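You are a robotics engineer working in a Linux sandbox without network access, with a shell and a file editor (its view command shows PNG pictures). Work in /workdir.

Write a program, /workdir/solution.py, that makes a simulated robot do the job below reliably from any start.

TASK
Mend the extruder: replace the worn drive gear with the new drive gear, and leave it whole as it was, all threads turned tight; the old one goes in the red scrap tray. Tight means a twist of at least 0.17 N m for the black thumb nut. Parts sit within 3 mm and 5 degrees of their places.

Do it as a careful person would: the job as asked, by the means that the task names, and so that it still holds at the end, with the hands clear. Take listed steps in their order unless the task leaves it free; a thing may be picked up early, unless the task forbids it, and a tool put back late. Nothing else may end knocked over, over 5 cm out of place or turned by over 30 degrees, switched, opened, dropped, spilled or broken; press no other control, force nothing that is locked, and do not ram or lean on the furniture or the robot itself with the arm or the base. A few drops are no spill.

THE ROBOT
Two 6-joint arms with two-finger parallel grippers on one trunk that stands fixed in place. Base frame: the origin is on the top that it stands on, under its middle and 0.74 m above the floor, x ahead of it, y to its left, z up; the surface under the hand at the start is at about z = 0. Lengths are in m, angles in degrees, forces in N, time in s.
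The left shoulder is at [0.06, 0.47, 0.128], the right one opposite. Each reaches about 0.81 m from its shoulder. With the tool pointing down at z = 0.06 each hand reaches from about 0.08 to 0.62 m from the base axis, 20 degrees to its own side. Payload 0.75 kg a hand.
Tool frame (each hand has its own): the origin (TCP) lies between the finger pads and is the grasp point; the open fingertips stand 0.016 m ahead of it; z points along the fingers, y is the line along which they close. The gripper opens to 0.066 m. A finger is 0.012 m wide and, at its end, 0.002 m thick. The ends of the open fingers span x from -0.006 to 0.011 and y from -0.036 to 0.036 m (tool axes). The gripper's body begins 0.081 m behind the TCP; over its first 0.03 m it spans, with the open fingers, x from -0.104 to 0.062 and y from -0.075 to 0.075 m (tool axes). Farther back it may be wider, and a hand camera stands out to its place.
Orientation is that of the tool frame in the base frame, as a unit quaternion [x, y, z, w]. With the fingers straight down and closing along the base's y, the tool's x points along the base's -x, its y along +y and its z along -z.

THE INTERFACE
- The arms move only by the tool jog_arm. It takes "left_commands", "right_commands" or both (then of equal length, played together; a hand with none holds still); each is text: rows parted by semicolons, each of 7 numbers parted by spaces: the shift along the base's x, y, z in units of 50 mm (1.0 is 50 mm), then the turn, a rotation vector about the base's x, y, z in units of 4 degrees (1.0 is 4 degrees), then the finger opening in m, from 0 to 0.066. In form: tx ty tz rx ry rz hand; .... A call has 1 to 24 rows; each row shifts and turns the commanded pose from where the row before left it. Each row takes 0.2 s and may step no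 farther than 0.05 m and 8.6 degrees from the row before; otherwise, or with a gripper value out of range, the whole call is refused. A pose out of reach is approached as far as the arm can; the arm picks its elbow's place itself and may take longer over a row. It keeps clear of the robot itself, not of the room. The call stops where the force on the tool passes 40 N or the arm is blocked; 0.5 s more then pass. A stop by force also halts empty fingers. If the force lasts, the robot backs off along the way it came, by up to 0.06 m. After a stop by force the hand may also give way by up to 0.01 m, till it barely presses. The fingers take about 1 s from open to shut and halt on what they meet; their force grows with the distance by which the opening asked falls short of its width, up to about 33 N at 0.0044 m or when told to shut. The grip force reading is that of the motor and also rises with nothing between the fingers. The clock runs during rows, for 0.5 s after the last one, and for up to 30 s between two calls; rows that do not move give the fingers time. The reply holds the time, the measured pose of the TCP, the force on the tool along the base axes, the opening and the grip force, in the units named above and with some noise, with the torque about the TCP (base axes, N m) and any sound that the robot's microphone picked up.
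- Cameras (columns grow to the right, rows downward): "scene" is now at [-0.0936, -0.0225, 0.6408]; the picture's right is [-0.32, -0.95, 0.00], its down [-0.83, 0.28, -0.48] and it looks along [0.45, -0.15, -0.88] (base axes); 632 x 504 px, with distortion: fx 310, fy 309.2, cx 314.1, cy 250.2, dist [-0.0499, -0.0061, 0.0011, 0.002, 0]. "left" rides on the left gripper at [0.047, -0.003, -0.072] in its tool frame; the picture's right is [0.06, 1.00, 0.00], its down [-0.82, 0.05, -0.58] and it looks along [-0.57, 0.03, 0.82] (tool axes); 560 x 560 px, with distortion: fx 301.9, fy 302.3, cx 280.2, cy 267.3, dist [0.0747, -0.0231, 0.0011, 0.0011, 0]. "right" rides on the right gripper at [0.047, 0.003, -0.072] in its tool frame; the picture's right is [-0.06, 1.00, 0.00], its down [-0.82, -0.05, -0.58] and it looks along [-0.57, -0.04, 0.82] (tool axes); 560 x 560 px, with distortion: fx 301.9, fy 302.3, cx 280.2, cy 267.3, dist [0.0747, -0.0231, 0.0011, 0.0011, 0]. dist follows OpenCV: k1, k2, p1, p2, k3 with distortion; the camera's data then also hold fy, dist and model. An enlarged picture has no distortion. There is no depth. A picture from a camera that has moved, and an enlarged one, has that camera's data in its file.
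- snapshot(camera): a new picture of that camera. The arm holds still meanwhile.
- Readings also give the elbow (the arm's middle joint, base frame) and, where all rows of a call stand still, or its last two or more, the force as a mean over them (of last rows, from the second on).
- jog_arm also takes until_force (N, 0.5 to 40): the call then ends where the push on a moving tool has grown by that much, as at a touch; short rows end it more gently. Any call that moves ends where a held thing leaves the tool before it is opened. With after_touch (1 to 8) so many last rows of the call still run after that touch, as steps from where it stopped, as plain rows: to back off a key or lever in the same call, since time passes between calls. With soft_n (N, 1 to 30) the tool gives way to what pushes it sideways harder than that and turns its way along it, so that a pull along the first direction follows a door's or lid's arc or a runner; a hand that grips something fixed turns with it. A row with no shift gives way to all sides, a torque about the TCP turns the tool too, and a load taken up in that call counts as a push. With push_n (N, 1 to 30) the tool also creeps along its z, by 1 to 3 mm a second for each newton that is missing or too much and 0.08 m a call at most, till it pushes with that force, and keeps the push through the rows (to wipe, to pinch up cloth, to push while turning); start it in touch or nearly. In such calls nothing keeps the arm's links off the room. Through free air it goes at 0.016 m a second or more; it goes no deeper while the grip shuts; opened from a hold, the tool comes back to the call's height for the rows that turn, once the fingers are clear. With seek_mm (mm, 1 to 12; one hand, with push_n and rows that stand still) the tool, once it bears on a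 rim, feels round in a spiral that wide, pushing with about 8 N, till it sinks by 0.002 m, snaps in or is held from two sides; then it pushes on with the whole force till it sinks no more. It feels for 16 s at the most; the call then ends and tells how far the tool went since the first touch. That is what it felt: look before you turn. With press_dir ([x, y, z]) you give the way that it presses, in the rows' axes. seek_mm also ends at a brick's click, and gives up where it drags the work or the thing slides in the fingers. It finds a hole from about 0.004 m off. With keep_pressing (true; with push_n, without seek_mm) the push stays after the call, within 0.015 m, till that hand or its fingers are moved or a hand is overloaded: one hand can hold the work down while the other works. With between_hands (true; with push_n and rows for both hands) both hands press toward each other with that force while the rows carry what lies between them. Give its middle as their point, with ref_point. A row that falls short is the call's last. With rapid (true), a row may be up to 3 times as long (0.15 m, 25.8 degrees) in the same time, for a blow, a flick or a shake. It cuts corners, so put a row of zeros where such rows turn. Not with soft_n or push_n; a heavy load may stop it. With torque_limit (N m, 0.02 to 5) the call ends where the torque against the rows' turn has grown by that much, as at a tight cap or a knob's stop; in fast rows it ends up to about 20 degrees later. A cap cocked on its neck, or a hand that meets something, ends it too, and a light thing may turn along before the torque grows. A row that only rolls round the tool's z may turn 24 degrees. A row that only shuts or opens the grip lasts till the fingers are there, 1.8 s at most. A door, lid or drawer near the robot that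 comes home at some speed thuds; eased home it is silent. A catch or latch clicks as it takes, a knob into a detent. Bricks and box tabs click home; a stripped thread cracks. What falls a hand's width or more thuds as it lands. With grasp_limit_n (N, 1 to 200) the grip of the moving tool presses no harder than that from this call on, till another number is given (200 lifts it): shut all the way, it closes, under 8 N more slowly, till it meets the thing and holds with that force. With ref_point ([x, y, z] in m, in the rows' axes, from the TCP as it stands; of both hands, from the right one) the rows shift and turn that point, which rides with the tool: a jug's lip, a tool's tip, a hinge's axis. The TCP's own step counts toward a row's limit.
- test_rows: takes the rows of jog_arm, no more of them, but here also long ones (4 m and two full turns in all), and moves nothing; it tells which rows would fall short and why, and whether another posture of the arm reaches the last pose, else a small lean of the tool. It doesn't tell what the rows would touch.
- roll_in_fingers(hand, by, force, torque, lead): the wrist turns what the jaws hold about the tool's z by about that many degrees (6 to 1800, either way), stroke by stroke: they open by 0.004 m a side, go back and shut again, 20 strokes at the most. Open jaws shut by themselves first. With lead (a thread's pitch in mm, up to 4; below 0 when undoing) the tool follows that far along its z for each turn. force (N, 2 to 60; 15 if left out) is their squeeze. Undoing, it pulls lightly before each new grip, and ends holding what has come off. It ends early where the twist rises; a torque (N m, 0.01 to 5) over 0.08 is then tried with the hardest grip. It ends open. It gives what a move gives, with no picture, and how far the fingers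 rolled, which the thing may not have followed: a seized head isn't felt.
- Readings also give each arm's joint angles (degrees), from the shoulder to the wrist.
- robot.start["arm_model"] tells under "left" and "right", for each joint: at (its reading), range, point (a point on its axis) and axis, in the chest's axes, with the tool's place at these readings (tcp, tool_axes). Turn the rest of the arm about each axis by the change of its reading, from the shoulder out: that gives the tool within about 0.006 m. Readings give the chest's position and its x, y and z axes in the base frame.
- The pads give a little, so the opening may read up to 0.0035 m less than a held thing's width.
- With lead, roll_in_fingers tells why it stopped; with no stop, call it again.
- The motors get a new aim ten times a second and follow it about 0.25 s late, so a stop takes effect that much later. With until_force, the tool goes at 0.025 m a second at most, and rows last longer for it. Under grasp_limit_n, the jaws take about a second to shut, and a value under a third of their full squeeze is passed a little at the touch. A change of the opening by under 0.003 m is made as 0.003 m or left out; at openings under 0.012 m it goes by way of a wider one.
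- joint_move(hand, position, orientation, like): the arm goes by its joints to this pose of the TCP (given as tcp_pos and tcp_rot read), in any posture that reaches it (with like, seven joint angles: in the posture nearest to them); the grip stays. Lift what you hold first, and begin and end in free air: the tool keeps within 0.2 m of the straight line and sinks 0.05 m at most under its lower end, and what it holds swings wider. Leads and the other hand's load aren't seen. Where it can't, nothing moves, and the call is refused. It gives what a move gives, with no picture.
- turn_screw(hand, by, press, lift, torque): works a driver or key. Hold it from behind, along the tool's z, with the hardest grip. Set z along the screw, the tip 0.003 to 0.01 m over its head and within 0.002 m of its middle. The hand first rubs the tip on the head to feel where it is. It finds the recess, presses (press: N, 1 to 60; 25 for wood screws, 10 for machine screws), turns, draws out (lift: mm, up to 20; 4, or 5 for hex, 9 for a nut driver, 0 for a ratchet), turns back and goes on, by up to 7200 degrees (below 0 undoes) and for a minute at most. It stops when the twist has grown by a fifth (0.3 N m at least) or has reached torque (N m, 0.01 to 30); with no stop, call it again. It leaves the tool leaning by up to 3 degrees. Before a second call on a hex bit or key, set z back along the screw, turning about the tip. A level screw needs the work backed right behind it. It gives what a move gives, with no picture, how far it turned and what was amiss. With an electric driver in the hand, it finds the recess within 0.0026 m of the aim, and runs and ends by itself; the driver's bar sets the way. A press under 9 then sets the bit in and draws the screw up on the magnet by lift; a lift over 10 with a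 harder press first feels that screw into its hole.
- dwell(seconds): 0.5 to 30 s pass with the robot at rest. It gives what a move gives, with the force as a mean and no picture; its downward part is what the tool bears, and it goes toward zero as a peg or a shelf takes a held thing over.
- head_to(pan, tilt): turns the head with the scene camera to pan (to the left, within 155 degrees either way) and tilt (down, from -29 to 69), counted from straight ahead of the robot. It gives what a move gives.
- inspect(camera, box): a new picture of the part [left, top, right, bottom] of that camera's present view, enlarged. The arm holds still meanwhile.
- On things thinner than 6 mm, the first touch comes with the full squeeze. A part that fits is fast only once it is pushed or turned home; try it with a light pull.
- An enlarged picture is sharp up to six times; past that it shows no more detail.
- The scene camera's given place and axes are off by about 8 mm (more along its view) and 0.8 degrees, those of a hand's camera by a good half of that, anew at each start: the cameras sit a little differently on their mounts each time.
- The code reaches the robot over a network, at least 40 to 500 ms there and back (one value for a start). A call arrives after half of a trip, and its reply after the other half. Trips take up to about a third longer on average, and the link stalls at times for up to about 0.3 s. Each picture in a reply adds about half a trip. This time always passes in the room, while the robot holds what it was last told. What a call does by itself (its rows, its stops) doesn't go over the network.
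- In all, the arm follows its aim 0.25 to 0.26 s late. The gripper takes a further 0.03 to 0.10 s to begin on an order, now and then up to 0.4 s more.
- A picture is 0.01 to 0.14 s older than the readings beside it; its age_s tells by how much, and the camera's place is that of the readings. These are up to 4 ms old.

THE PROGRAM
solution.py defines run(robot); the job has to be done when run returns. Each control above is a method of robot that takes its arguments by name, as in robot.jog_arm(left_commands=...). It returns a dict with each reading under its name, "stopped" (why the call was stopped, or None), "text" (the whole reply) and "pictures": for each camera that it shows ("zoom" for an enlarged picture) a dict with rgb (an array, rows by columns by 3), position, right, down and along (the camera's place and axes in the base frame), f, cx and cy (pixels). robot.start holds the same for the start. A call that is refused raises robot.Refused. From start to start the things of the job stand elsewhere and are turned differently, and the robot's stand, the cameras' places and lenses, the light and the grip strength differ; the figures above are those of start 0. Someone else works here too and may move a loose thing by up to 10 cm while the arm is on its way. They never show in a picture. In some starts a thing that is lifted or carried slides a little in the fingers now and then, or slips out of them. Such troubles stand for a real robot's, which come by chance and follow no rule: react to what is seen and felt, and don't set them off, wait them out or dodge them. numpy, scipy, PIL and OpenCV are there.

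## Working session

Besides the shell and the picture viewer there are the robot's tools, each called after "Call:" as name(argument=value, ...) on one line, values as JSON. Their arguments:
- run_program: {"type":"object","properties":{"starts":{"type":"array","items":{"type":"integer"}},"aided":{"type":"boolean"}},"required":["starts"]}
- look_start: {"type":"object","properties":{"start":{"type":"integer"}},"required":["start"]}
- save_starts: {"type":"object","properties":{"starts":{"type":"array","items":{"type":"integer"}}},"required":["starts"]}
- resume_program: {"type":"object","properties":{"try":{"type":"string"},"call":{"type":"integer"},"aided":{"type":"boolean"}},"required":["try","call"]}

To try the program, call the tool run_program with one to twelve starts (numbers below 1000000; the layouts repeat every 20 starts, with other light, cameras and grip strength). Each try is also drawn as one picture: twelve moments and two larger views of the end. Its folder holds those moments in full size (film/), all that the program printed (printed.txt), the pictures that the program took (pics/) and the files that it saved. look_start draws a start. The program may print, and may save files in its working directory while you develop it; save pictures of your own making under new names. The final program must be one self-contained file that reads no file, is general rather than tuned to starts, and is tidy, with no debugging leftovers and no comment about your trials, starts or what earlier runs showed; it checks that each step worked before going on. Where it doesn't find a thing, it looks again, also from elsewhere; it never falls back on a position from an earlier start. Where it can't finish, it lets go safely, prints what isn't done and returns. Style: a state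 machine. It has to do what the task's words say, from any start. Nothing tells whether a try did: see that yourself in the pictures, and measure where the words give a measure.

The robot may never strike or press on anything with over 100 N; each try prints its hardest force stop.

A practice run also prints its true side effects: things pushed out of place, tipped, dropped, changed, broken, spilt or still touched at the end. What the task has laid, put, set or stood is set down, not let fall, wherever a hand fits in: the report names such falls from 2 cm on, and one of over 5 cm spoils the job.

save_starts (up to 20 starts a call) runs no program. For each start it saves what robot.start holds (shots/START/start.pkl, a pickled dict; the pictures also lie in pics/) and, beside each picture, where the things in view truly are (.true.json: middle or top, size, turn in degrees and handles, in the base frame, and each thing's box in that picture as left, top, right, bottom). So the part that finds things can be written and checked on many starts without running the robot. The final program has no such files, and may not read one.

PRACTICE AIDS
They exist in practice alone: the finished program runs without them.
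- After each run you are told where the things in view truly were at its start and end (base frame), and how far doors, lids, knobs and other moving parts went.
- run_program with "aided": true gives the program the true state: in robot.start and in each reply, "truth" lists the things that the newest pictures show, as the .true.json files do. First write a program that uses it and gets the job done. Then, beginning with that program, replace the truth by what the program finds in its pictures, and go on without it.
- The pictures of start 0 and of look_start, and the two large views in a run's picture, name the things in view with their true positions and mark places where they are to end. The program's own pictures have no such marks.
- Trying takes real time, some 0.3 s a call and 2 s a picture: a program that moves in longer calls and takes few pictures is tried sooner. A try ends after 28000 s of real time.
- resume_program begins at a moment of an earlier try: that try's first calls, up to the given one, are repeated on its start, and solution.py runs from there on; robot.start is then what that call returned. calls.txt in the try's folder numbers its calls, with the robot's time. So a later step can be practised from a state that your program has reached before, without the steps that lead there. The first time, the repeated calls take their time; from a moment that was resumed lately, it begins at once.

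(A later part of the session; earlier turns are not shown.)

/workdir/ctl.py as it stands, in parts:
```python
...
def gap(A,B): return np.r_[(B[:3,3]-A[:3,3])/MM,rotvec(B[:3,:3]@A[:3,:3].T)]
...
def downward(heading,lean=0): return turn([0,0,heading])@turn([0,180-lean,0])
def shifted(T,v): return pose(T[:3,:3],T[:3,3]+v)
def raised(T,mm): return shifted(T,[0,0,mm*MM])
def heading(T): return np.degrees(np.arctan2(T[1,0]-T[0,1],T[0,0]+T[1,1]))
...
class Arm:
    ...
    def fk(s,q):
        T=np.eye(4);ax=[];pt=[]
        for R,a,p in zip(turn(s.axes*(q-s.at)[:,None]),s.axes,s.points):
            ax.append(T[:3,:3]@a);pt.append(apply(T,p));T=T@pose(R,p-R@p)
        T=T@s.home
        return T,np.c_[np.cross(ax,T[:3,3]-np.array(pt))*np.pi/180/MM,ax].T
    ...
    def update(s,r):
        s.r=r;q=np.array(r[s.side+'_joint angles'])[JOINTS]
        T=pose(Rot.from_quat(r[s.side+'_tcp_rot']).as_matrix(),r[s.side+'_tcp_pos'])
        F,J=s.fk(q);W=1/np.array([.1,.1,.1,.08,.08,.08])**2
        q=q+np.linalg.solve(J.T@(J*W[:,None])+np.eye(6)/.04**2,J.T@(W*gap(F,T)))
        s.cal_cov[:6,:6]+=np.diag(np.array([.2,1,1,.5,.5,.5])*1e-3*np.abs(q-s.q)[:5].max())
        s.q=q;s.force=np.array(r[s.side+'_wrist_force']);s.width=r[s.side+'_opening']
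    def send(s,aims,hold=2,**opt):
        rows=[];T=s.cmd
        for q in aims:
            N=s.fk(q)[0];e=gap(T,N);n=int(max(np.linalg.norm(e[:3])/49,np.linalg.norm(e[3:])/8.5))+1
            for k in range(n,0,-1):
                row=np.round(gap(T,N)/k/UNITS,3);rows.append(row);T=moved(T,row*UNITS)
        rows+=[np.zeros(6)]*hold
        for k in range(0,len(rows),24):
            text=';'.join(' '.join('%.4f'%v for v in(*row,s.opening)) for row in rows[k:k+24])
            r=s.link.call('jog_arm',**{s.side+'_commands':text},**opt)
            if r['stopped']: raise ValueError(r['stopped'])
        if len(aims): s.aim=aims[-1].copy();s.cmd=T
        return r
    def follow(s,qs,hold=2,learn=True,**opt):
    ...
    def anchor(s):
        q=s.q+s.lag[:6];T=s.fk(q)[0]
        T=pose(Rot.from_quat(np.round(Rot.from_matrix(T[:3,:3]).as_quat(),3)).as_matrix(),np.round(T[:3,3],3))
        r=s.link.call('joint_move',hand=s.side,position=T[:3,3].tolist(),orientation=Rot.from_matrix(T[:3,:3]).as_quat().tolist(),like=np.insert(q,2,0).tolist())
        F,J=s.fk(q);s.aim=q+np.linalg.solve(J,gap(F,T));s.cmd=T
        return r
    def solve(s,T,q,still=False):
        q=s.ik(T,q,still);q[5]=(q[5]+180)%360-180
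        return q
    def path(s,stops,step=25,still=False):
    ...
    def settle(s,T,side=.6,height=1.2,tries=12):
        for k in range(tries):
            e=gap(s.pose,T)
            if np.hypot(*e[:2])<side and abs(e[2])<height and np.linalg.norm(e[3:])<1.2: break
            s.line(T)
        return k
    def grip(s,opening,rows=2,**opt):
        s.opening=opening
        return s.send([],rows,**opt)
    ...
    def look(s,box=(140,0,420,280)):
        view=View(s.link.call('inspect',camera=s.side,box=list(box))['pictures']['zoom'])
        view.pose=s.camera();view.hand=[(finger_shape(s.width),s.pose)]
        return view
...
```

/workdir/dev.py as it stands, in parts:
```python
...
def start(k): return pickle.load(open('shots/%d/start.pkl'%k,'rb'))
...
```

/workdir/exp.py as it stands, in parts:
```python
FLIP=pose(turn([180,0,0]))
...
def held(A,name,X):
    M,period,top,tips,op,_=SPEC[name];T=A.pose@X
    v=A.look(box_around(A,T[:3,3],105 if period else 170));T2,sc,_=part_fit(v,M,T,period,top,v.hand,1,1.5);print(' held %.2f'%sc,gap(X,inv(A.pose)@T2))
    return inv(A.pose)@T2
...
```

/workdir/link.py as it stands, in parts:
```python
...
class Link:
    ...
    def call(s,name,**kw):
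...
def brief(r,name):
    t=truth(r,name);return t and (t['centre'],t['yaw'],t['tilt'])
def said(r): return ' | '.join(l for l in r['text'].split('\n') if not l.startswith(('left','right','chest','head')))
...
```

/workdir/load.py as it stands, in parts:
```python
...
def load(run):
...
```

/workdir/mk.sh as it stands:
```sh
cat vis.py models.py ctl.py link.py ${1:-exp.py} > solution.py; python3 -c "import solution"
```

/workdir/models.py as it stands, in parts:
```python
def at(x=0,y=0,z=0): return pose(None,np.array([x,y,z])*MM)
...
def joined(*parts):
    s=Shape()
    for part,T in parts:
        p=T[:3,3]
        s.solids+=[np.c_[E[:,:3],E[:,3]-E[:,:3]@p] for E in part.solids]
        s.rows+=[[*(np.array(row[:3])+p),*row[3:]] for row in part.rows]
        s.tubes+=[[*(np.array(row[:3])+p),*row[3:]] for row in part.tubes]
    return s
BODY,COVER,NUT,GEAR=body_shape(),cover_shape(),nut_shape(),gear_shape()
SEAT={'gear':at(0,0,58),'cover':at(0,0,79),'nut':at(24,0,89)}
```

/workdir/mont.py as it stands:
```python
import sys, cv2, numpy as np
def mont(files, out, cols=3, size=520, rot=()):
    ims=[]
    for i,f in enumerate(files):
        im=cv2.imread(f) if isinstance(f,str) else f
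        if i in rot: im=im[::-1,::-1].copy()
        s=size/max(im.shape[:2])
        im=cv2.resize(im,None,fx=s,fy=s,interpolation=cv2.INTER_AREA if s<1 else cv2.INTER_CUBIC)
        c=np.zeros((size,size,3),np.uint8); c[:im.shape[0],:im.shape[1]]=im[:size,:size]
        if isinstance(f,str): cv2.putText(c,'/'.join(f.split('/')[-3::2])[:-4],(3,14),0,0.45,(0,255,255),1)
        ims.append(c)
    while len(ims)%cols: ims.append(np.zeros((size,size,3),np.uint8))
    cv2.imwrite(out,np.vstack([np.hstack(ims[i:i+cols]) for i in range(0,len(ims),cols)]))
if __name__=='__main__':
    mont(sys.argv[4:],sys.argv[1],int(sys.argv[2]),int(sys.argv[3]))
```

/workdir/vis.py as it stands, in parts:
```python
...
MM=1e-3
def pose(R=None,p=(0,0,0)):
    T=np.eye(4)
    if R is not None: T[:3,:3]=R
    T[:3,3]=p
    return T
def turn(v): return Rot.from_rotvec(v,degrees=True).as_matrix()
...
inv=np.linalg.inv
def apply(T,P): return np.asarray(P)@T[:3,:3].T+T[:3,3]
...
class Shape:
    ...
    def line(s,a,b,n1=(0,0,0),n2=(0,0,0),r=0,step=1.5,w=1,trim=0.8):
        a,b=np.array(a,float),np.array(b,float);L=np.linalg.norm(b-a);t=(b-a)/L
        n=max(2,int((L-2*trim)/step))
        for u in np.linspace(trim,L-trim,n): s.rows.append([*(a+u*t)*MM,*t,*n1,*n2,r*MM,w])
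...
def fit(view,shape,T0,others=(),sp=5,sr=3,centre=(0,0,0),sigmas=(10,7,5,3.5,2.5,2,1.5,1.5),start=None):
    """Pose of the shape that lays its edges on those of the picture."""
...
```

View /workdir/tmp/m.png

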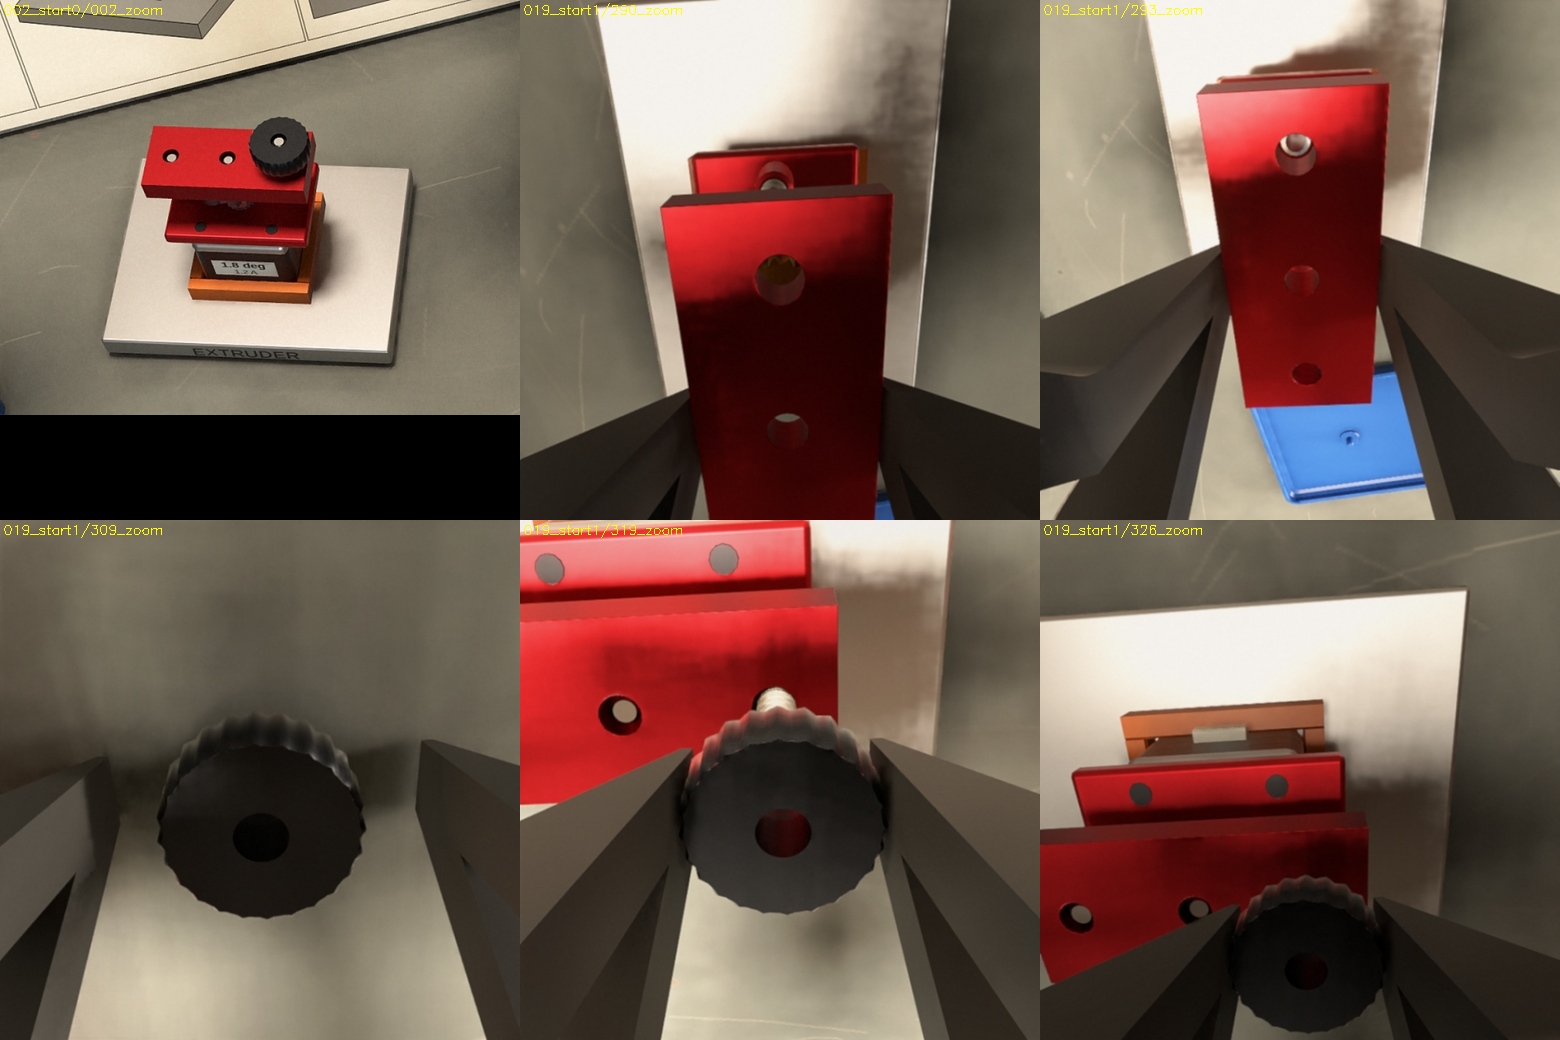

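```bash
cd /workdir; grep -n "mem\[" runs/019_start1/solution.py | head; sed -n '/^RESUME=(/,$p' runs/019_start1/solution.py; python3 - <<'E'
import pickle
s=pickle.load(open('runs/019_start1/snaps.pkl','rb'))
print(s[270]['mem'])
E
```

```text
431:    R=K.arms['right'];L=K.arms['left'];E=K.mem['E'];EL=K.mem['EL'];yaw=heading(E)
RESUME=(18,192)
def main(K):
    R=K.arms['right'];L=K.arms['left'];E=K.mem['E'];EL=K.mem['EL'];yaw=heading(E)
    X=pick(L,'gear',upright(.234+EL[0,3]-.238,.17+EL[1,3],.006,0),yaw)
    insert(K,L,'gear',X,EL,yaw,BODY)
    L.grip(.04,3);L.line(raised(L.pose,20),raised(L.pose,70),step=10);L.look();print(brief(K.last,'new drive gear'))
    L.line(pose(downward(-60),[0.2,0.33,0.2]))
    R.line(pose(downward(70),[.13,-.27,.15]))
    X=pick(R,'cover',upright(.13-.001,-.27-.003,0,70-180),180)
    X,E=insert(K,R,'cover',X,E,0,joined((BODY,at()),(GEAR,SEAT['gear'])))
    R.grip(.05,3);R.line(raised(R.pose,20),raised(R.pose,60),step=10);R.look();print(brief(K.last,'extruder cover'))
    R.line(pose(downward(70),[.14,-.2,.15]))
    X=pick(R,'nut',upright(.141,-.201,0,0),70)
    X,E=insert(K,R,'nut',X,E,yaw+270,joined((BODY,at()),(COVER,SEAT['cover'])))
    K.mem.update(E=E,X=X)
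{'E': array([[-1.32874589e-01,  9.91130894e-01,  1.97358648e-03,
         2.58206882e-01],
       [-9.91132723e-01, -1.32873266e-01, -7.87626235e-04,
        -7.47098477e-03],
       [-5.18403813e-04, -2.06074165e-03,  9.99997742e-01,
        -1.23531394e-04],
       [ 0.00000000e+00,  0.00000000e+00,  0.00000000e+00,
         1.00000000e+00]]), 'h0': np.float64(69.68197903881388), 'z': 7.499999999999999, 'EL': array([[-1.31321012e-01,  9.91339036e-01,  1.30674410e-03,
         2.31511364e-01],
       [-9.91339520e-01, -1.31321998e-01,  6.98920063e-04,
        -1.99011058e-03],
       [ 8.64470987e-04, -1.20364418e-03,  9.99998902e-01,
         2.09745319e-04],
       [ 0.00000000e+00,  0.00000000e+00,  0.00000000e+00,
         1.00000000e+00]])}
```

```bash
cd /workdir; cat > exp1.py <<'E'
RESUME=(19,270)
def main(K):
    A=K.arms['right'];E=K.mem['E'];name='nut';depth=13.4;M=NUT;static=joined((BODY,at()),(COVER,SEAT['cover']))
    X=held(A,name,at(2.5,0,18)@FLIP)
    v=A.look();E,sc,_=fit(v,static,E,v.hand+[(M,A.pose@X)],3,1,(0,0,.08));S=E@SEAT[name]
    S=S@pose(turn([0,0,heading(A.pose@X)-heading(S)]));rng=np.random.default_rng(1);out=[]
    for k in range(6):
        off=np.r_[rng.normal(0,.8,2),0]*MM
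        G=lambda z:shifted(raised(S@inv(X),depth+z),off)
        A.line(G(5),step=5);A.settle(G(2),.5,1.5,4)
        e0=gap(raised(S,depth),A.pose@X);t0=K.last['t']
        r=K.call('jog_arm',right_commands='0 0 0 0 0 0 0;0 0 0 0 0 0 0',push_n=4,seek_mm=3)
        print(K.n,e0[:3],gap(raised(S,depth),A.pose@X),A.force,said(r)[:250],r['t']-t0)
        K.call('jog_arm',right_commands='0 0 0.15 0 0 0 0;0 0 0.15 0 0 0 0;0 0 0 0 0 0 0')
        A.anchor();X=held(A,name,X)
E
cat job0.py exp1.py > exp.py; sh mk.sh
```

```text
(no output)
```

Call:
resume_program(try="019_start1", call=270, aided=true)

```text
start 1: the program ran to its end; ended at 650 s after 54 calls; force stops 0; side effects: ex nut is still touched; picture: runs/021_start1/film.png
truly, at the start (base frame, m): extruder middle [0.238, 0.0, 0.051], turned -96.0 degrees; new drive gear middle [0.234, 0.17, 0.016], turned -86.0 degrees; extruder cover middle [0.238, 0.0, 0.084], turned -96.0 degrees; black thumb nut middle [0.236, -0.024, 0.096], turned -96.0 degrees; scrap top [0.24, -0.185, 0.004], turned -105.0 degrees; extruder leaflet middle [0.476, -0.073, 0.133], turned -90.0 degrees; red scrap tray middle [0.24, -0.185, 0.013], turned -105.0 degrees; blue parts tray middle [0.234, 0.17, 0.006], turned -86.0 degrees; teal refill coil middle [0.45, 0.42, 0.018], turned -172.0 degrees
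truly, at the end (base frame, m): extruder middle [0.236, -0.008, 0.051], turned -97.0 degrees; new drive gear middle [0.236, -0.008, 0.068], turned -97.0 degrees; extruder cover middle [0.236, -0.008, 0.084], turned -97.0 degrees; black thumb nut middle [0.235, -0.024, 0.115], turned 26.0 degrees; worn drive gear middle [0.237, -0.184, 0.014], turned -109.0 degrees; scrap top [0.24, -0.185, 0.004], turned -105.0 degrees; red scrap tray middle [0.24, -0.185, 0.013], turned -105.0 degrees; blue parts tray middle [0.234, 0.17, 0.006], turned -86.0 degrees; extruder leaflet middle [0.476, -0.073, 0.133], turned -90.0 degrees; teal refill coil middle [0.45, 0.42, 0.018], turned -172.0 degrees
 held 0.75 [  0.17  -0.11  -0.48   0.31   0.96 -14.62]
278 [0.67 0.83 2.81] [-0.38 -0.06 -7.58  0.81 -0.59  0.15] [5.  8.1 4. ] t: 544.5 | the right tool went since the first touch: [-0.0005, -0.0009, -0.0065] | stopped in row 2 (right hand): it sank and bears again, or is held from two sides; the commanded pose is now the measured one 3.7000000000000455
 held 0.76 [ 0.07  0.02  0.06 -0.22  0.79  0.32]
285 [ 0.83 -0.93  0.78] [-1.37 -3.7  -7.84  1.37 -0.89  0.51] [3.9 6.9 5. ] t: 560.4 | the right tool went since the first touch: [-0.0028, -0.0045, -0.0076] | stopped in row 2 (right hand): it sank and bears again, or is held from two sides; the commanded pose is now the measured one 9.5
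 held 0.76 [-0.03  0.08 -0.35 -0.56  0.51  0.72]
294 [1.12 1.27 0.62] [ 7.95 -0.89 -7.84  1.85 -0.9   0.6 ] [3.9 6.8 5.3] t: 583.8 | the right tool went since the first touch: [0.0064, -0.0032, -0.0074] | stopped in row 2 (right hand): it sank and bears again, or is held from two sides; the commanded pose is now the measured one 14.099999999999909
 held 0.37 [ 0.45 -0.08 -1.61  0.35 -0.74  0.69]
303 [-0.92 -0.03  2.54] [ 7.46 -2.63 -3.12  2.   -1.    0.4 ] [11.  19.3 12.4] t: 602.1 | the right tool went since the first touch: [0.008, -0.0029, -0.0038] 8.899999999999977
 held 0.31 [-0.14 -0.07 -0.29  0.16 -0.   -7.64]
312 [ 0.11 -0.07  0.89] [ 0.84  0.52 -0.36  1.4  -1.09 -0.06] [3.8 6.  5.2] t: 626.2 | the right tool went since the first touch: [0.0001, -0.0005, -0.0015] | stopped in row 2 (right hand): it sank and bears again, or is held from two sides; the commanded pose is now the measured one 14.600000000000023
 held 0.32 [-0.14 -0.01  0.04 -0.01 -0.3   0.1 ]
321 [0.   0.44 1.77] [-0.17  0.66 -0.37  1.18 -0.87 -0.24] [3.4 7.4 6.1] t: 647.2 | the right tool went since the first touch: [-0.0001, -0.0003, -0.0013] | stopped in row 2 (right hand): it sank and bears again, or is held from two sides; the commanded pose is now the measured one 11.800000000000068
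 held 0.33 [ 0.   -0.   -0.02 -0.06 -0.21  0.72]
```

```bash
cd /workdir; sed -n '/^RESUME=(/,$p' runs/017_start1/solution.py; sed -n '/^def main/,$p' runs/016_start1/solution.py; cat runs/016_start1/printed.txt | cut -c1-220 | tail -30
```

```text
RESUME=(16,97)
def main(K):
    A=K.arms['right'];E,h0,z=[K.mem[k] for k in('E','h0','z')];yaw=heading(E)
    def st(tag,*names): print(K.n,tag,A.width,A.force,[brief(K.last,n) for n in names])
    A.line(raised(A.pose,25),step=8);A.look();A.look((175,150,385,360));st('nut up','black thumb nut')
    P=pose(downward(70),[.14,-.2,.0195])
    A.line(raised(P,130),raised(P,15),step=30);A.look((175,150,385,360));A.line(raised(P,-3),step=5);print(gap(A.pose,P))
    A.grip(.04,3);A.look((175,150,385,360));st('nut down','black thumb nut')
    A.line(raised(P,30));A.look();A.line(raised(P,130))
    WHOLE=joined((BODY,at()),(COVER,SEAT['cover']))
    A.opening=.05
    G=pose(downward(yaw+180),apply(E,[0,0,.079+.016]))@at(-PAD)
    A.line(raised(G,55));v=A.look();E,sc,_=locate(v,WHOLE,E,v.hand);print(sc)
    G=pose(downward(yaw+180),apply(E,[0,0,.079+.016]))@at(-PAD)
    A.line(raised(G,20),G,step=8);print(A.settle(G));A.look();A.grip(0,1);A.look();st('cover gripped','extruder cover')
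    for dz in(5,10,20,40):
        A.line(raised(G,dz),step=5);print(gap(G,A.pose),A.force)
    A.look();A.look((105,80,455,430));st('cover up','extruder cover','worn drive gear','extruder')
    P=pose(downward(70),[.13,-.27,.0165])
    A.line(raised(P,130),raised(P,15),step=30);A.look((105,80,455,430));A.line(raised(P,-3),step=5);print(gap(A.pose,P))
    A.grip(.05,3);st('cover down');A.line(raised(P,40));A.look();st('','extruder cover');A.line(raised(P,140))
    A.opening=.066
    for h,back,z in((0,0,.13),(90,0,.13),(180,0,.13),(270,0,.13),(270,25,.125),(225,25,.125),(135,25,.125),(90,25,.125)):
        A.line(pose(downward(yaw+h),apply(E,[0,0,z]))@at(back));A.look() if not back else A.look((140,100,420,380))
    K.mem.update(E=E)
def main(K):
    A=K.arms['right'];E,h0,z=[K.mem[k] for k in('E','h0','z')]
    def G(h,z): return pose(downward(h0+h),apply(E@SEAT['nut'],[0,0,.0195+z*MM]))@at(-2.5)
    for k in range(10):
        n=A.settle(G(-150,z),.8,1.2)
        A.grip(0,1);w=A.width
        r=A.follow(A.path([G(h,z+(h+150)/360) for h in np.linspace(-150,150,41)[1:]]),learn=False);z+=300/360
        p0=A.pose;f0=A.force
        A.line(G(150,z+8),learn=False);up=gap(p0,A.pose)
        v=A.look();print(K.n,n,'%.1f'%z,A.width,up[:3],A.force-f0,brief(K.last,'black thumb nut'))
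        if up[2]>5: break
        A.line(G(150,z),learn=False)
        A.grip(.036,3)
        A.follow(A.path([G(h,z) for h in np.linspace(150,-150,41)]))
    K.mem.update(z=z)
97 0 7.5 0.023 [0.32 0.89 6.96] [ -7.9 -20.9  -9.7] ([0.236, -0.024, 0.11], 80.0, 0)
```

```bash
cd /workdir; python3 - <<'E'
import re
s=open('ctl.py').read()
s=s.replace("            if r['stopped']: raise ValueError(r['stopped'])\n","            if r['stopped']: s.cmd=s.fk(s.q)[0];s.aim=s.q.copy();return r\n")
open('ctl.py','w').write(s)
E
cat > exp1.py <<'E'
RESUME=(21,278)
def main(K):
    A=K.arms['right'];E=K.mem['E'];static=joined((BODY,at()),(COVER,SEAT['cover']))
    A.update(K.robot.start);A.cmd=A.fk(A.q)[0];A.aim=A.q.copy()
    print(A.q,A.width)
    X=held(A,'nut',at(2.5,0,18)@FLIP)
    h0=heading(A.pose@pose(turn([0,180,0])))+A.q[5]*1
    v=A.look();E,sc,_=fit(v,static,E,v.hand+[(NUT,A.pose@X)],3,1,(0,0,.08))
    z=gap(E@SEAT['nut'],A.pose@X)[2];print('z',z,sc)
    def G(h,z): return pose(downward(h0+h),apply(E@SEAT['nut'],[0,0,.0195+z*MM]))@at(-2.5)
    q=A.solve(G(0,z),A.q);print(q);h0-=-q[5];print(A.solve(G(0,z),A.q),A.solve(G(100,z),A.q))
    A.grip(.036,3)
    now=heading(A.pose@pose(turn([0,180,0])));cur=(now-h0+180)%360-180
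    A.follow(A.path([G(h,z) for h in np.linspace(cur,150,41)]))
    for k in range(11):
        n=A.settle(G(150,z),.8,1.2)
        A.grip(0,1);w=A.width;tq=[]
        for a in (150,50,-50):
            r=A.follow(A.path([G(h,z-1+(h-150)/360) for h in np.linspace(a,a-100,14)[1:]]),learn=False,torque_limit=.1,hold=0)
            tq.append((r['right_wrist_torque'][2],round(A.aim[5]-A.q[5],1)))
            if r['stopped']: break
        z=max(z-300/360,0)
        v=A.look();print(K.n,n,'%.1f'%z,w,tq,brief(K.last,'black thumb nut'),brief(K.last,'extruder'),said(r)[:200] if r['stopped'] else '')
        if r['stopped']: break
        A.grip(.036,3)
        A.follow(A.path([G(h,z) for h in np.linspace(-150,150,41)]))
    K.mem.update(z=z,h0=h0,E=E)
E
cat job0.py exp1.py > exp.py; sh mk.sh
```

```text
(no output)
```

Call:
resume_program(try="021_start1", call=278, aided=true)

```text
start 1: the program ran to its end; ended at 794 s after 99 calls; force stops 0; side effects: ex nut is still touched; picture: runs/022_start1/film.png
truly, at the start (base frame, m): extruder middle [0.238, 0.0, 0.051], turned -96.0 degrees; new drive gear middle [0.234, 0.17, 0.016], turned -86.0 degrees; extruder cover middle [0.238, 0.0, 0.084], turned -96.0 degrees; black thumb nut middle [0.236, -0.024, 0.096], turned -96.0 degrees; scrap top [0.24, -0.185, 0.004], turned -105.0 degrees; extruder leaflet middle [0.476, -0.073, 0.133], turned -90.0 degrees; red scrap tray middle [0.24, -0.185, 0.013], turned -105.0 degrees; blue parts tray middle [0.234, 0.17, 0.006], turned -86.0 degrees; teal refill coil middle [0.45, 0.42, 0.018], turned -172.0 degrees
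truly, at the end (base frame, m): extruder middle [0.241, -0.002, 0.051], turned -99.0 degrees; extruder cover middle [0.241, -0.003, 0.084], turned -99.0 degrees; black thumb nut middle [0.238, -0.026, 0.096], turned 11.0 degrees; worn drive gear middle [0.237, -0.184, 0.014], turned -109.0 degrees; scrap top [0.24, -0.185, 0.004], turned -105.0 degrees; red scrap tray middle [0.24, -0.185, 0.013], turned -105.0 degrees; blue parts tray middle [0.234, 0.17, 0.006], turned -86.0 degrees; extruder leaflet middle [0.476, -0.073, 0.133], turned -90.0 degrees; teal refill coil middle [0.45, 0.42, 0.018], turned -172.0 degrees
[  66.08   26.18   75.36    4.49   81.19 -104.71] 0.023
 held 0.74 [  0.16  -0.06  -0.46  -0.14   1.31 -14.29]
z 5.6333931884511435 0.7315080746308136
[66.08 26.82 73.94  3.71 82.07  0.15]
[66.08 26.82 73.94  3.71 82.07  0.  ] [ 66.37  26.18  74.98   3.67  81.61 -99.69]
296 8 4.8 0.0234 [(0.03, np.float64(0.0)), (0.04, np.float64(0.5)), (0.09, np.float64(1.5))] ([0.233, -0.029, 0.101], 99.0, 0) ([0.237, -0.005, 0.051], -99.0, 0) 
306 2 4.0 0.023 [(0.03, np.float64(0.0)), (0.03, np.float64(0.4)), (0.06, np.float64(1.5))] ([0.239, -0.028, 0.1], 170.0, 0) ([0.242, -0.005, 0.051], -98.0, 0) 
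318 4 3.1 0.0234 [(0.02, np.float64(-0.0)), (0.04, np.float64(0.2)), (0.11, np.float64(1.5))] ([0.235, -0.029, 0.099], -117.0, 0) ([0.24, -0.006, 0.051], -100.0, 0) 
338 11 2.3 0.0227 [(0.04, np.float64(-0.2)), (0.05, np.float64(0.4)), (0.14, np.float64(1.6))] ([0.237, -0.028, 0.098], -44.0, 0) ([0.241, -0.004, 0.051], -99.0, 0) 
346 0 1.5 0.0234 [(0.02, np.float64(0.2)), (0.03, np.float64(0.4)), (0.12, np.float64(1.7))] ([0.236, -0.028, 0.098], 27.0, 0) ([0.24, -0.005, 0.051], -100.0, 0) 
355 1 0.6 0.023 [(0.0, np.float64(0.1)), (0.03, np.float64(0.6)), (0.1, np.float64(1.7))] ([0.238, -0.027, 0.097], 99.0, 0) ([0.242, -0.003, 0.051], -98.0, 0) 
364 1 0.0 0.0234 [(0.01, np.float64(-0.1)), (0.03, np.float64(0.6)), (0.12, np.float64(2.0))] ([0.234, -0.028, 0.096], 171.0, 0) ([0.239, -0.004, 0.051], -101.0, 0) 
377 6 0.0 0.023 [(0.04, np.float64(0.3)), (-0.26, np.float64(0.0))] ([0.238, -0.026, 0.096], 11.0, 0) ([0.241, -0.002, 0.051], -99.0, 0) t: 793.3 | stopped in row 12 (right hand): the torque grew by the amount asked; the commanded pose is now the measured one
```

```bash
cd /workdir; tail -8 runs/022_start1/calls.txt; cat > exp1.py <<'E'
RESUME=(22,375)
def main(K):
    A=K.arms['right'];A.update(K.robot.start);print(A.q,A.aim,A.width,K.robot.start['right_wrist_torque'])
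    for k in range(60):
        q=A.aim.copy();q[5]+=(8 if A.aim[5]-A.q[5]<1.5 and k<12 else 3)
        r=A.send([q],3)
        s=''
        if k%6==5: A.look();s=(brief(K.last,'black thumb nut'),brief(K.last,'extruder'))
        print('%.1f %.1f'%(A.q[5],A.aim[5]-A.q[5]),r['right_wrist_torque'][2],A.width,*s,said(r)[9:100],end=' ; ')
        if A.aim[5]>165: break
E
cat job0.py exp1.py > exp.py; sh mk.sh
```

```text
370 779.0 s jog_arm
371 780.2 s jog_arm
372 781.5 s jog_arm
373 782.8 s jog_arm
374 784.0 s jog_arm
375 789.9 s jog_arm
376 793.3 s jog_arm
377 793.4 s inspect
```

Call:
resume_program(try="022_start1", call=375, aided=true)

```text
start 1: the program ran to its end; ended at 869 s after 60 calls; force stops 0; side effects: none; picture: runs/023_start1/film.png
truly, at the start (base frame, m): extruder middle [0.238, 0.0, 0.051], turned -96.0 degrees; new drive gear middle [0.234, 0.17, 0.016], turned -86.0 degrees; extruder cover middle [0.238, 0.0, 0.084], turned -96.0 degrees; black thumb nut middle [0.236, -0.024, 0.096], turned -96.0 degrees; scrap top [0.24, -0.185, 0.004], turned -105.0 degrees; extruder leaflet middle [0.476, -0.073, 0.133], turned -90.0 degrees; red scrap tray middle [0.24, -0.185, 0.013], turned -105.0 degrees; blue parts tray middle [0.234, 0.17, 0.006], turned -86.0 degrees; teal refill coil middle [0.45, 0.42, 0.018], turned -172.0 degrees
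truly, at the end (base frame, m): extruder middle [0.236, -0.009, 0.051], turned -98.0 degrees; extruder cover middle [0.236, -0.01, 0.084], turned -98.0 degrees; black thumb nut middle [0.233, -0.033, 0.096], turned -46.0 degrees; worn drive gear middle [0.237, -0.184, 0.014], turned -109.0 degrees; scrap top [0.24, -0.185, 0.004], turned -105.0 degrees; red scrap tray middle [0.24, -0.185, 0.013], turned -105.0 degrees; blue parts tray middle [0.234, 0.17, 0.006], turned -86.0 degrees; extruder leaflet middle [0.476, -0.073, 0.133], turned -90.0 degrees; teal refill coil middle [0.45, 0.42, 0.018], turned -172.0 degrees
[ 66.74  26.43  75.94   1.59  81.51 -48.92] [ 66.97  27.38  74.03   2.78  81.31 -48.64] 0.0227 [0.3, 0.0, 0.04]
-41.0 0.4 0.02 0.0227  ; -33.1 0.5 0.09 0.0227  ; -24.7 0.1 0.02 0.0227  ; -16.8 0.2 0.04 0.0227  ; -8.9 0.2 0.03 0.0227  ; -0.6 -0.0 0.0 0.023 ([0.236, -0.026, 0.096], 34.0, 0) ([0.24, -0.003, 0.051], -100.0, 0)  ; 7.1 0.3 0.03 0.023  ; 14.9 0.5 0.06 0.023  ; 22.6 0.8 0.24 0.023  ; 30.4 1.0 0.28 0.023  ; 38.0 1.4 0.4 0.023  ; 45.5 1.9 0.45 0.023 ([0.236, -0.026, 0.096], -5.0, 0) ([0.24, -0.003, 0.051], -100.0, 0)  ; 48.4 2.0 0.49 0.023  ; 51.5 1.9 0.44 0.0234  ; 54.4 2.0 0.48 0.0238  ; 57.5 1.9 0.43 0.0238  ; 60.6 1.8 0.42 0.0238  ; 63.5 1.9 0.38 0.0238 ([0.234, -0.025, 0.096], -13.0, 0) ([0.239, -0.001, 0.051], -102.0, 0)  ; 67.2 1.2 0.15 0.0238  ; 70.2 1.2 0.2 0.0234  ; 73.3 1.1 0.12 0.023  ; 75.9 1.5 0.17 0.0227  ; 79.2 1.2 0.1 0.0227  ; 82.4 1.0 0.06 0.0227 ([0.234, -0.024, 0.096], -19.0, 0) ([0.239, -0.001, 0.051], -102.0, 0)  ; 85.3 1.1 0.06 0.0227  ; 88.2 1.2 0.07 0.0227  ; 90.8 1.6 0.15 0.0227  ; 93.9 1.5 0.08 0.0227  ; 97.2 1.2 0.14 0.0227  ; 99.7 1.7 0.17 0.0227 ([0.234, -0.024, 0.095], -35.0, 0) ([0.239, -0.001, 0.051], -102.0, 0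)  ; 102.9 1.5 0.15 0.0223  ; 105.7 1.6 0.19 0.0223  ; 108.9 1.5 0.19 0.0223  ; 111.5 1.9 0.23 0.0227  ; 114.5 1.8 0.24 0.0227  ; 117.3 2.1 0.29 0.0227 ([0.234, -0.024, 0.096], -50.0, 0) ([0.239, -0.001, 0.051], -102.0, 0)  ; 121.0 1.3 0.05 0.0223  ; 123.2 2.2 0.24 0.022  ; 126.1 2.2 0.24 0.0216  ; 130.3 1.1 -0.02 0.0209  ; 132.9 1.5 0.05 0.0202  ; 135.7 1.7 0.1 0.0198 ([0.234, -0.025, 0.096], -50.0, 0) ([0.239, -0.001, 0.051], -102.0, 0)  ; 138.4 1.9 0.13 0.0194  ; 141.4 2.0 0.19 0.0191  ; 143.8 2.5 0.35 0.0187  ; 147.1 2.3 0.31 0.0184  ; 151.1 0.0 0.01 0.0 | stopped in row 4 (right hand): the held thing left the tool; the commanded pose is now th ; 153.8 0.3 -0.04 0.0 ([0.233, -0.033, 0.096], -46.0, 0) ([0.236, -0.009, 0.051], -98.0, 0)  ; 157.1 -0.0 0.04 0.0  ; 160.0 0.1 0.03 0.0  ; 163.3 -0.2 0.0 0.0  ; 165.9 0.2 0.0 0.0  ;
```

```bash
cd /workdir; python3 - <<'E'
import pickle
L=pickle.load(open('runs/023_start1/log.pkl','rb'))
keys=set()
for i,(n,kw,r) in enumerate(L):
    keys|=set(r)
    ex=[l for l in r['text'].split('\n') if not l.startswith(('left','right','chest','head pan','t:'))]
    if 'right_wrist_force' in r: print(i,n,r['right_joint angles'][-1],r['right_wrist_force'],r['right_wrist_torque'],r['right_tcp_pos'],r['right_opening'],r['right_grasp_force'],ex)
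print(keys)
E
python3 mont.py tmp/m.png 4 400 $(ls runs/023_start1/pics/*zoom.png | tail -8)
```

```text
0 jog_arm -41.0 [-9.1, -26.6, 2.5] [0.18, 0.08, 0.02] [0.2393, -0.0392, 0.1066] 0.0227 32.3 []
1 jog_arm -33.1 [-8.8, -24.4, 2.8] [0.15, -0.04, 0.09] [0.24, -0.0385, 0.1065] 0.0227 33.4 []
2 jog_arm -24.7 [-9.6, -30.5, 1.5] [0.46, 0.0, 0.02] [0.2398, -0.0383, 0.1065] 0.0227 32.9 []
3 jog_arm -16.8 [-9.2, -26.8, 0.6] [0.34, -0.05, 0.04] [0.2398, -0.0381, 0.1064] 0.0227 33.4 []
4 jog_arm -8.9 [-10.4, -28.5, 1.0] [0.45, -0.04, 0.03] [0.2395, -0.038, 0.1065] 0.0227 33.1 []
5 jog_arm -0.6 [-10.4, -27.2, 0.0] [0.48, -0.01, 0.0] [0.2393, -0.0378, 0.1064] 0.023 33.2 []
7 jog_arm 7.1 [-7.7, -21.6, 1.0] [0.37, 0.0, 0.03] [0.2392, -0.0377, 0.1064] 0.023 33.5 []
8 jog_arm 14.9 [-7.8, -20.5, 2.5] [0.39, 0.15, 0.06] [0.239, -0.0372, 0.106] 0.023 33.2 []
9 jog_arm 22.6 [-8.4, -22.6, 0.8] [0.36, -0.11, 0.24] [0.239, -0.037, 0.106] 0.023 33.8 []
10 jog_arm 30.4 [-2.8, -10.6, 6.8] [-0.18, 0.25, 0.28] [0.2394, -0.0368, 0.1064] 0.023 33.0 []
11 jog_arm 38.0 [-8.0, -22.2, 0.5] [0.32, -0.14, 0.4] [0.2396, -0.0365, 0.1064] 0.023 32.9 []
12 jog_arm 45.5 [-8.4, -23.5, 0.5] [0.47, -0.1, 0.45] [0.2398, -0.0363, 0.1064] 0.023 32.2 []
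14 jog_arm 48.4 [-8.8, -23.2, 0.0] [0.43, -0.15, 0.49] [0.2393, -0.036, 0.1064] 0.023 32.3 []
15 jog_arm 51.5 [-8.5, -22.6, 0.5] [0.5, -0.07, 0.44] [0.2389, -0.0358, 0.1064] 0.0234 33.0 []
16 jog_arm 54.4 [-2.8, -10.6, 6.6] [-0.07, 0.11, 0.48] [0.2385, -0.0354, 0.1062] 0.0238 33.3 []
17 jog_arm 57.5 [-2.7, -9.7, 5.3] [-0.11, 0.05, 0.43] [0.2377, -0.0352, 0.1062] 0.0238 32.5 []
18 jog_arm 60.6 [-7.8, -18.9, 0.3] [0.28, -0.15, 0.42] [0.2369, -0.0348, 0.1063] 0.0238 33.3 []
19 jog_arm 63.5 [-2.6, -5.5, 7.6] [0.0, 0.06, 0.38] [0.2364, -0.0345, 0.1063] 0.0238 33.0 []
21 jog_arm 67.2 [-7.4, -14.1, 2.7] [0.3, -0.1, 0.15] [0.2353, -0.034, 0.1064] 0.0238 32.9 []
22 jog_arm 70.2 [-3.1, -6.0, 9.9] [-0.15, 0.22, 0.2] [0.2349, -0.034, 0.1066] 0.0234 33.1 []
23 jog_arm 73.3 [-8.5, -12.5, 5.8] [0.05, -0.07, 0.12] [0.2344, -0.0335, 0.1064] 0.023 32.8 []
24 jog_arm 75.9 [-8.5, -14.3, 3.2] [0.48, -0.08, 0.17] [0.234, -0.0333, 0.1064] 0.0227 33.3 []
25 jog_arm 79.2 [-7.7, -13.0, 3.5] [0.2, 0.01, 0.1] [0.2339, -0.033, 0.1063] 0.0227 33.4 []
26 jog_arm 82.4 [-8.3, -16.9, 1.4] [0.49, -0.05, 0.06] [0.234, -0.0328, 0.1062] 0.0227 33.0 []
28 jog_arm 85.3 [-9.8, -16.0, 0.7] [0.53, 0.02, 0.06] [0.234, -0.0325, 0.1062] 0.0227 32.6 []
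29 jog_arm 88.2 [-3.9, -4.3, 6.8] [0.03, 0.13, 0.07] [0.234, -0.0323, 0.1062] 0.0227 32.6 []
30 jog_arm 90.8 [-6.4, -10.6, 2.8] [0.07, -0.19, 0.15] [0.234, -0.0322, 0.1064] 0.0227 32.8 []
31 jog_arm 93.9 [-4.8, -5.7, 4.4] [0.06, 0.09, 0.08] [0.2341, -0.0319, 0.1063] 0.0227 33.0 []
32 jog_arm 97.2 [-5.0, -4.1, 5.0] [-0.21, 0.17, 0.14] [0.234, -0.0312, 0.1064] 0.0227 33.2 []
33 jog_arm 99.7 [-3.6, -3.4, 4.4] [-0.16, -0.1, 0.17] [0.2341, -0.031, 0.1064] 0.0227 32.8 []
35 jog_arm 102.9 [-1.8, 0.9, 5.5] [-0.28, 0.06, 0.15] [0.2343, -0.0308, 0.1064] 0.0223 33.3 []
36 jog_arm 105.7 [0.4, 10.9, 11.1] [-0.29, -0.13, 0.19] [0.2345, -0.0306, 0.1064] 0.0223 33.4 []
37 jog_arm 108.9 [-1.2, 0.2, 5.3] [-0.24, 0.31, 0.19] [0.2346, -0.0304, 0.1063] 0.0223 33.5 []
38 jog_arm 111.5 [3.6, 12.7, 13.1] [-0.51, -0.01, 0.23] [0.2347, -0.0303, 0.1063] 0.0227 32.5 []
39 jog_arm 114.5 [-1.3, 6.3, 6.3] [-0.17, -0.15, 0.24] [0.2347, -0.0302, 0.1061] 0.0227 33.1 []
40 jog_arm 117.3 [-0.3, 6.2, 7.5] [-0.27, -0.07, 0.29] [0.2348, -0.0299, 0.1062] 0.0227 32.8 []
42 jog_arm 121.0 [-0.7, 6.1, 5.9] [-0.22, -0.09, 0.05] [0.2347, -0.0289, 0.1062] 0.0223 32.9 []
43 jog_arm 123.2 [-5.4, -5.1, -0.1] [0.34, -0.28, 0.24] [0.2345, -0.0285, 0.1061] 0.022 34.0 []
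44 jog_arm 126.1 [-1.0, 6.6, 3.0] [0.06, -0.31, 0.24] [0.2345, -0.0282, 0.1061] 0.0216 32.7 []
45 jog_arm 130.3 [0.1, 13.2, 4.3] [-0.35, -0.19, -0.02] [0.2346, -0.0272, 0.1061] 0.0209 33.5 []
46 jog_arm 132.9 [3.8, 18.7, 7.2] [-0.36, -0.14, 0.05] [0.2348, -0.0263, 0.106] 0.0202 32.5 []
47 jog_arm 135.7 [-1.1, 7.7, 0.1] [0.07, -0.18, 0.1] [0.2349, -0.0258, 0.106] 0.0198 32.9 []
49 jog_arm 138.4 [-0.1, 8.1, 2.0] [-0.05, -0.12, 0.13] [0.2348, -0.0257, 0.1063] 0.0194 33.1 []
50 jog_arm 141.4 [-0.3, 8.5, 2.0] [0.13, -0.25, 0.19] [0.2353, -0.0256, 0.1059] 0.0191 33.0 []
51 jog_arm 143.8 [1.3, 11.1, 2.9] [-0.11, -0.13, 0.35] [0.2357, -0.0258, 0.1059] 0.0187 33.2 []
52 jog_arm 147.1 [0.6, 9.0, 2.3] [-0.03, -0.11, 0.31] [0.2364, -0.0257, 0.1059] 0.0184 32.3 []
53 jog_arm 151.1 [3.5, 7.5, 3.8] [-0.34, 0.27, 0.01] [0.2342, -0.0245, 0.106] 0.0 25.9 ['stopped in row 4 (right hand): the held thing left the tool; the commanded pose is now the measured one']
54 jog_arm 153.8 [-2.5, -3.2, -2.2] [0.32, -0.01, -0.04] [0.2343, -0.0244, 0.106] 0.0 25.7 []
56 jog_arm 157.1 [0.2, -0.3, 0.8] [-0.03, 0.1, 0.04] [0.2343, -0.0244, 0.106] 0.0 25.6 []
57 jog_arm 160.0 [0.0, -4.9, -1.8] [0.33, -0.02, 0.03] [0.2344, -0.0244, 0.1061] 0.0 25.8 []
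58 jog_arm 163.3 [-1.6, -4.9, -2.6] [0.36, -0.05, 0.0] [0.2345, -0.0246, 0.1062] 0.0 25.8 []
59 jog_arm 165.9 [-0.9, -5.1, -1.9] [0.31, -0.07, 0.0] [0.2351, -0.0246, 0.1061] 0.0 25.8 []
{'right_wrist_torque', 'dev', 'left_tcp_rot', 'chest position', 't', 'left_grasp_force', 'right_elbow', 'right_wrist_force', 'stopped in row 4 (right hand)', 'left_wrist_force', "right joints allow a turn about the tool's z of", 'pictures', 'right_mean force', 'head pan, tilt', 'chest axes', 'stopped', 'left_mean force', 'truth', 'right_opening', 'left_opening', 'right_grasp_force', 'left_tcp_pos', 'left_joint angles', 'right_tcp_pos', 'right_tcp_rot', 'left_wrist_torque', 'left_elbow', '2.03 times; it has an f, cx and cy of its own', 'right_joint angles', 'text'}
```

View /workdir/tmp/m.png

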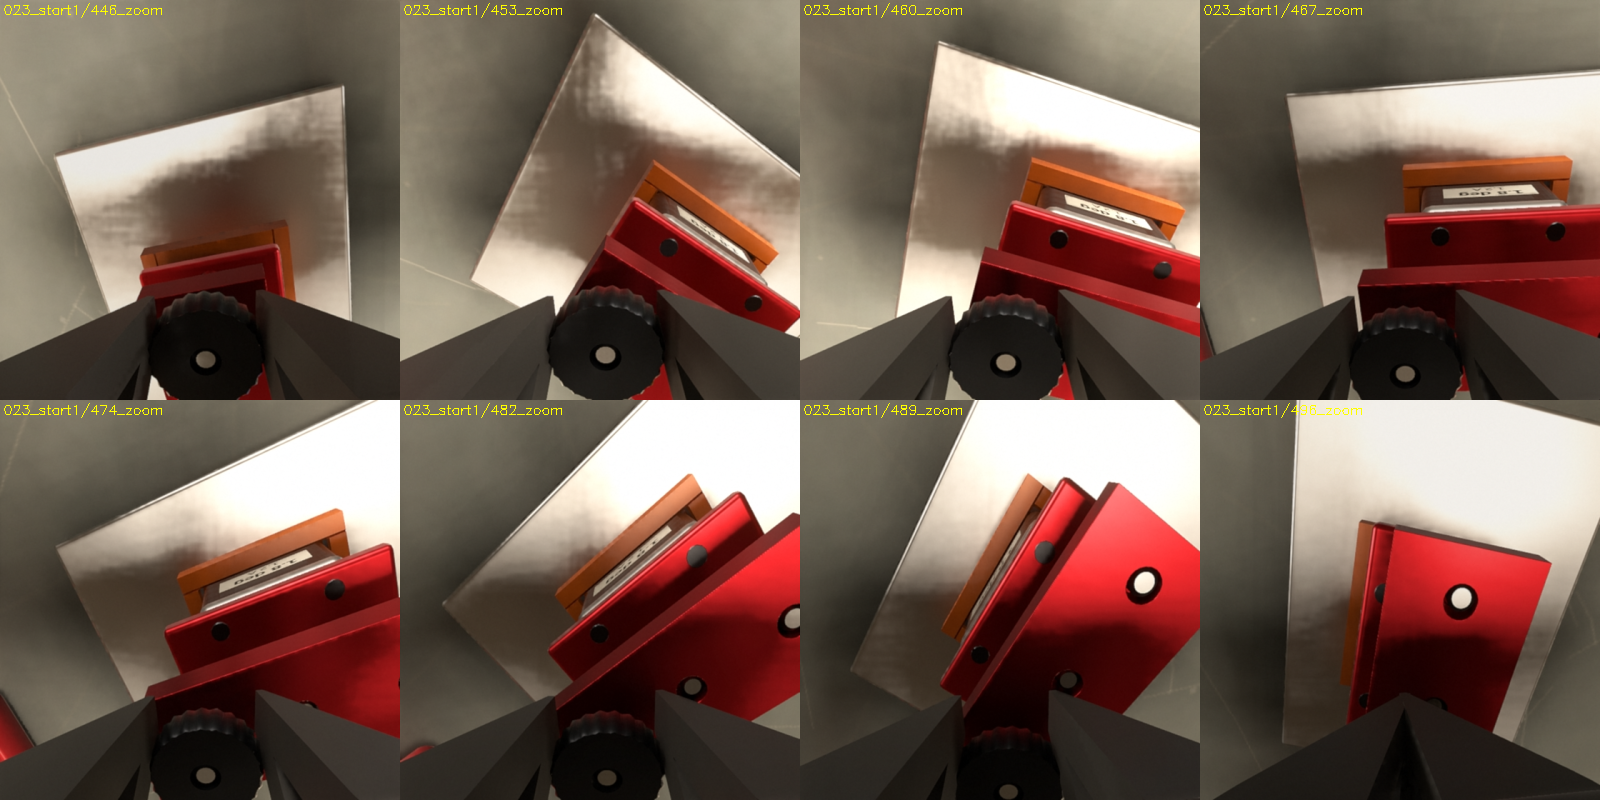

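```bash
cd /workdir; python3 - <<'E'
import pickle
L=pickle.load(open('runs/023_start1/log.pkl','rb'))
print(L[20][2]['text']);print(L[21][2]['text'])
E
cat > exp1.py <<'E'
RESUME=(23,386)
def main(K):
    A=K.arms['right'];A.update(K.robot.start);print(A.q,A.aim,A.width,K.robot.start['right_wrist_torque'])
    def sweep(d,n):
        for k in range(n):
            q=A.aim.copy();q[5]+=d
            r=A.send([q],2)
            s=''
            if k%8==7: A.look();s=(brief(K.last,'black thumb nut')[1],brief(K.last,'extruder')[1])
            print('%.1f'%A.q[5],r['right_wrist_torque'][2],*s,said(r)[9:100],end='; ')
        print()
    A.look();print(brief(K.last,'black thumb nut'))
    print([A.send([],2)['right_wrist_torque'][2] for k in range(8)])
    A.grip(.036,3);print([A.send([],2)['right_wrist_torque'][2] for k in range(4)]);A.look();print(brief(K.last,'black thumb nut'));A.grip(0,1)
    sweep(-1.5,24)
    sweep(1.5,32)
    sweep(-1.5,32)
E
cat job0.py exp1.py > exp.py; sh mk.sh
```

```text
2.03 times; it has an f, cx and cy of its own
t: 818.6
left_tcp_pos: [0.2034, 0.3322, 0.2064]
left_tcp_rot: [0.493, 0.87, 0.003, 0.032]
left_wrist_force: [-0.7, 0.6, 1.0]
left_mean force: [-0.12, 0.27, 0.01]
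left_wrist_torque: [-0.03, 0.0, 0.02]
left_opening: 0.04
left_grasp_force: 0.1
left_joint angles: [45.2, -32.9, 0.0, 124.1, -1.4, 85.4, -13.8]
left_elbow: [-0.0199, 0.5501, 0.4121]
right_tcp_pos: [0.2353, -0.034, 0.1064]
right_tcp_rot: [0.006, 0.998, -0.037, -0.04]
right_wrist_force: [-7.4, -14.1, 2.7]
right_mean force: [-10.15, -20.13, 1.04]
right_wrist_torque: [0.3, -0.1, 0.15]
right_opening: 0.0238
right_grasp_force: 32.9
right_joint angles: [67.0, 28.5, 0.0, 72.7, 2.7, 84.5, 67.2]
right_elbow: [0.1371, -0.2902, 0.363]
right joints allow a turn about the tool's z of: [100.0, -240.0]
chest position: [0.0001, 0.0, 0.128]
chest axes: [[1.0, 0.0, 0.0], [0.0, 1.0, 0.0], [0.0, 0.0, 1.0]]
head pan, tilt: [-9.9, 59.9]
```

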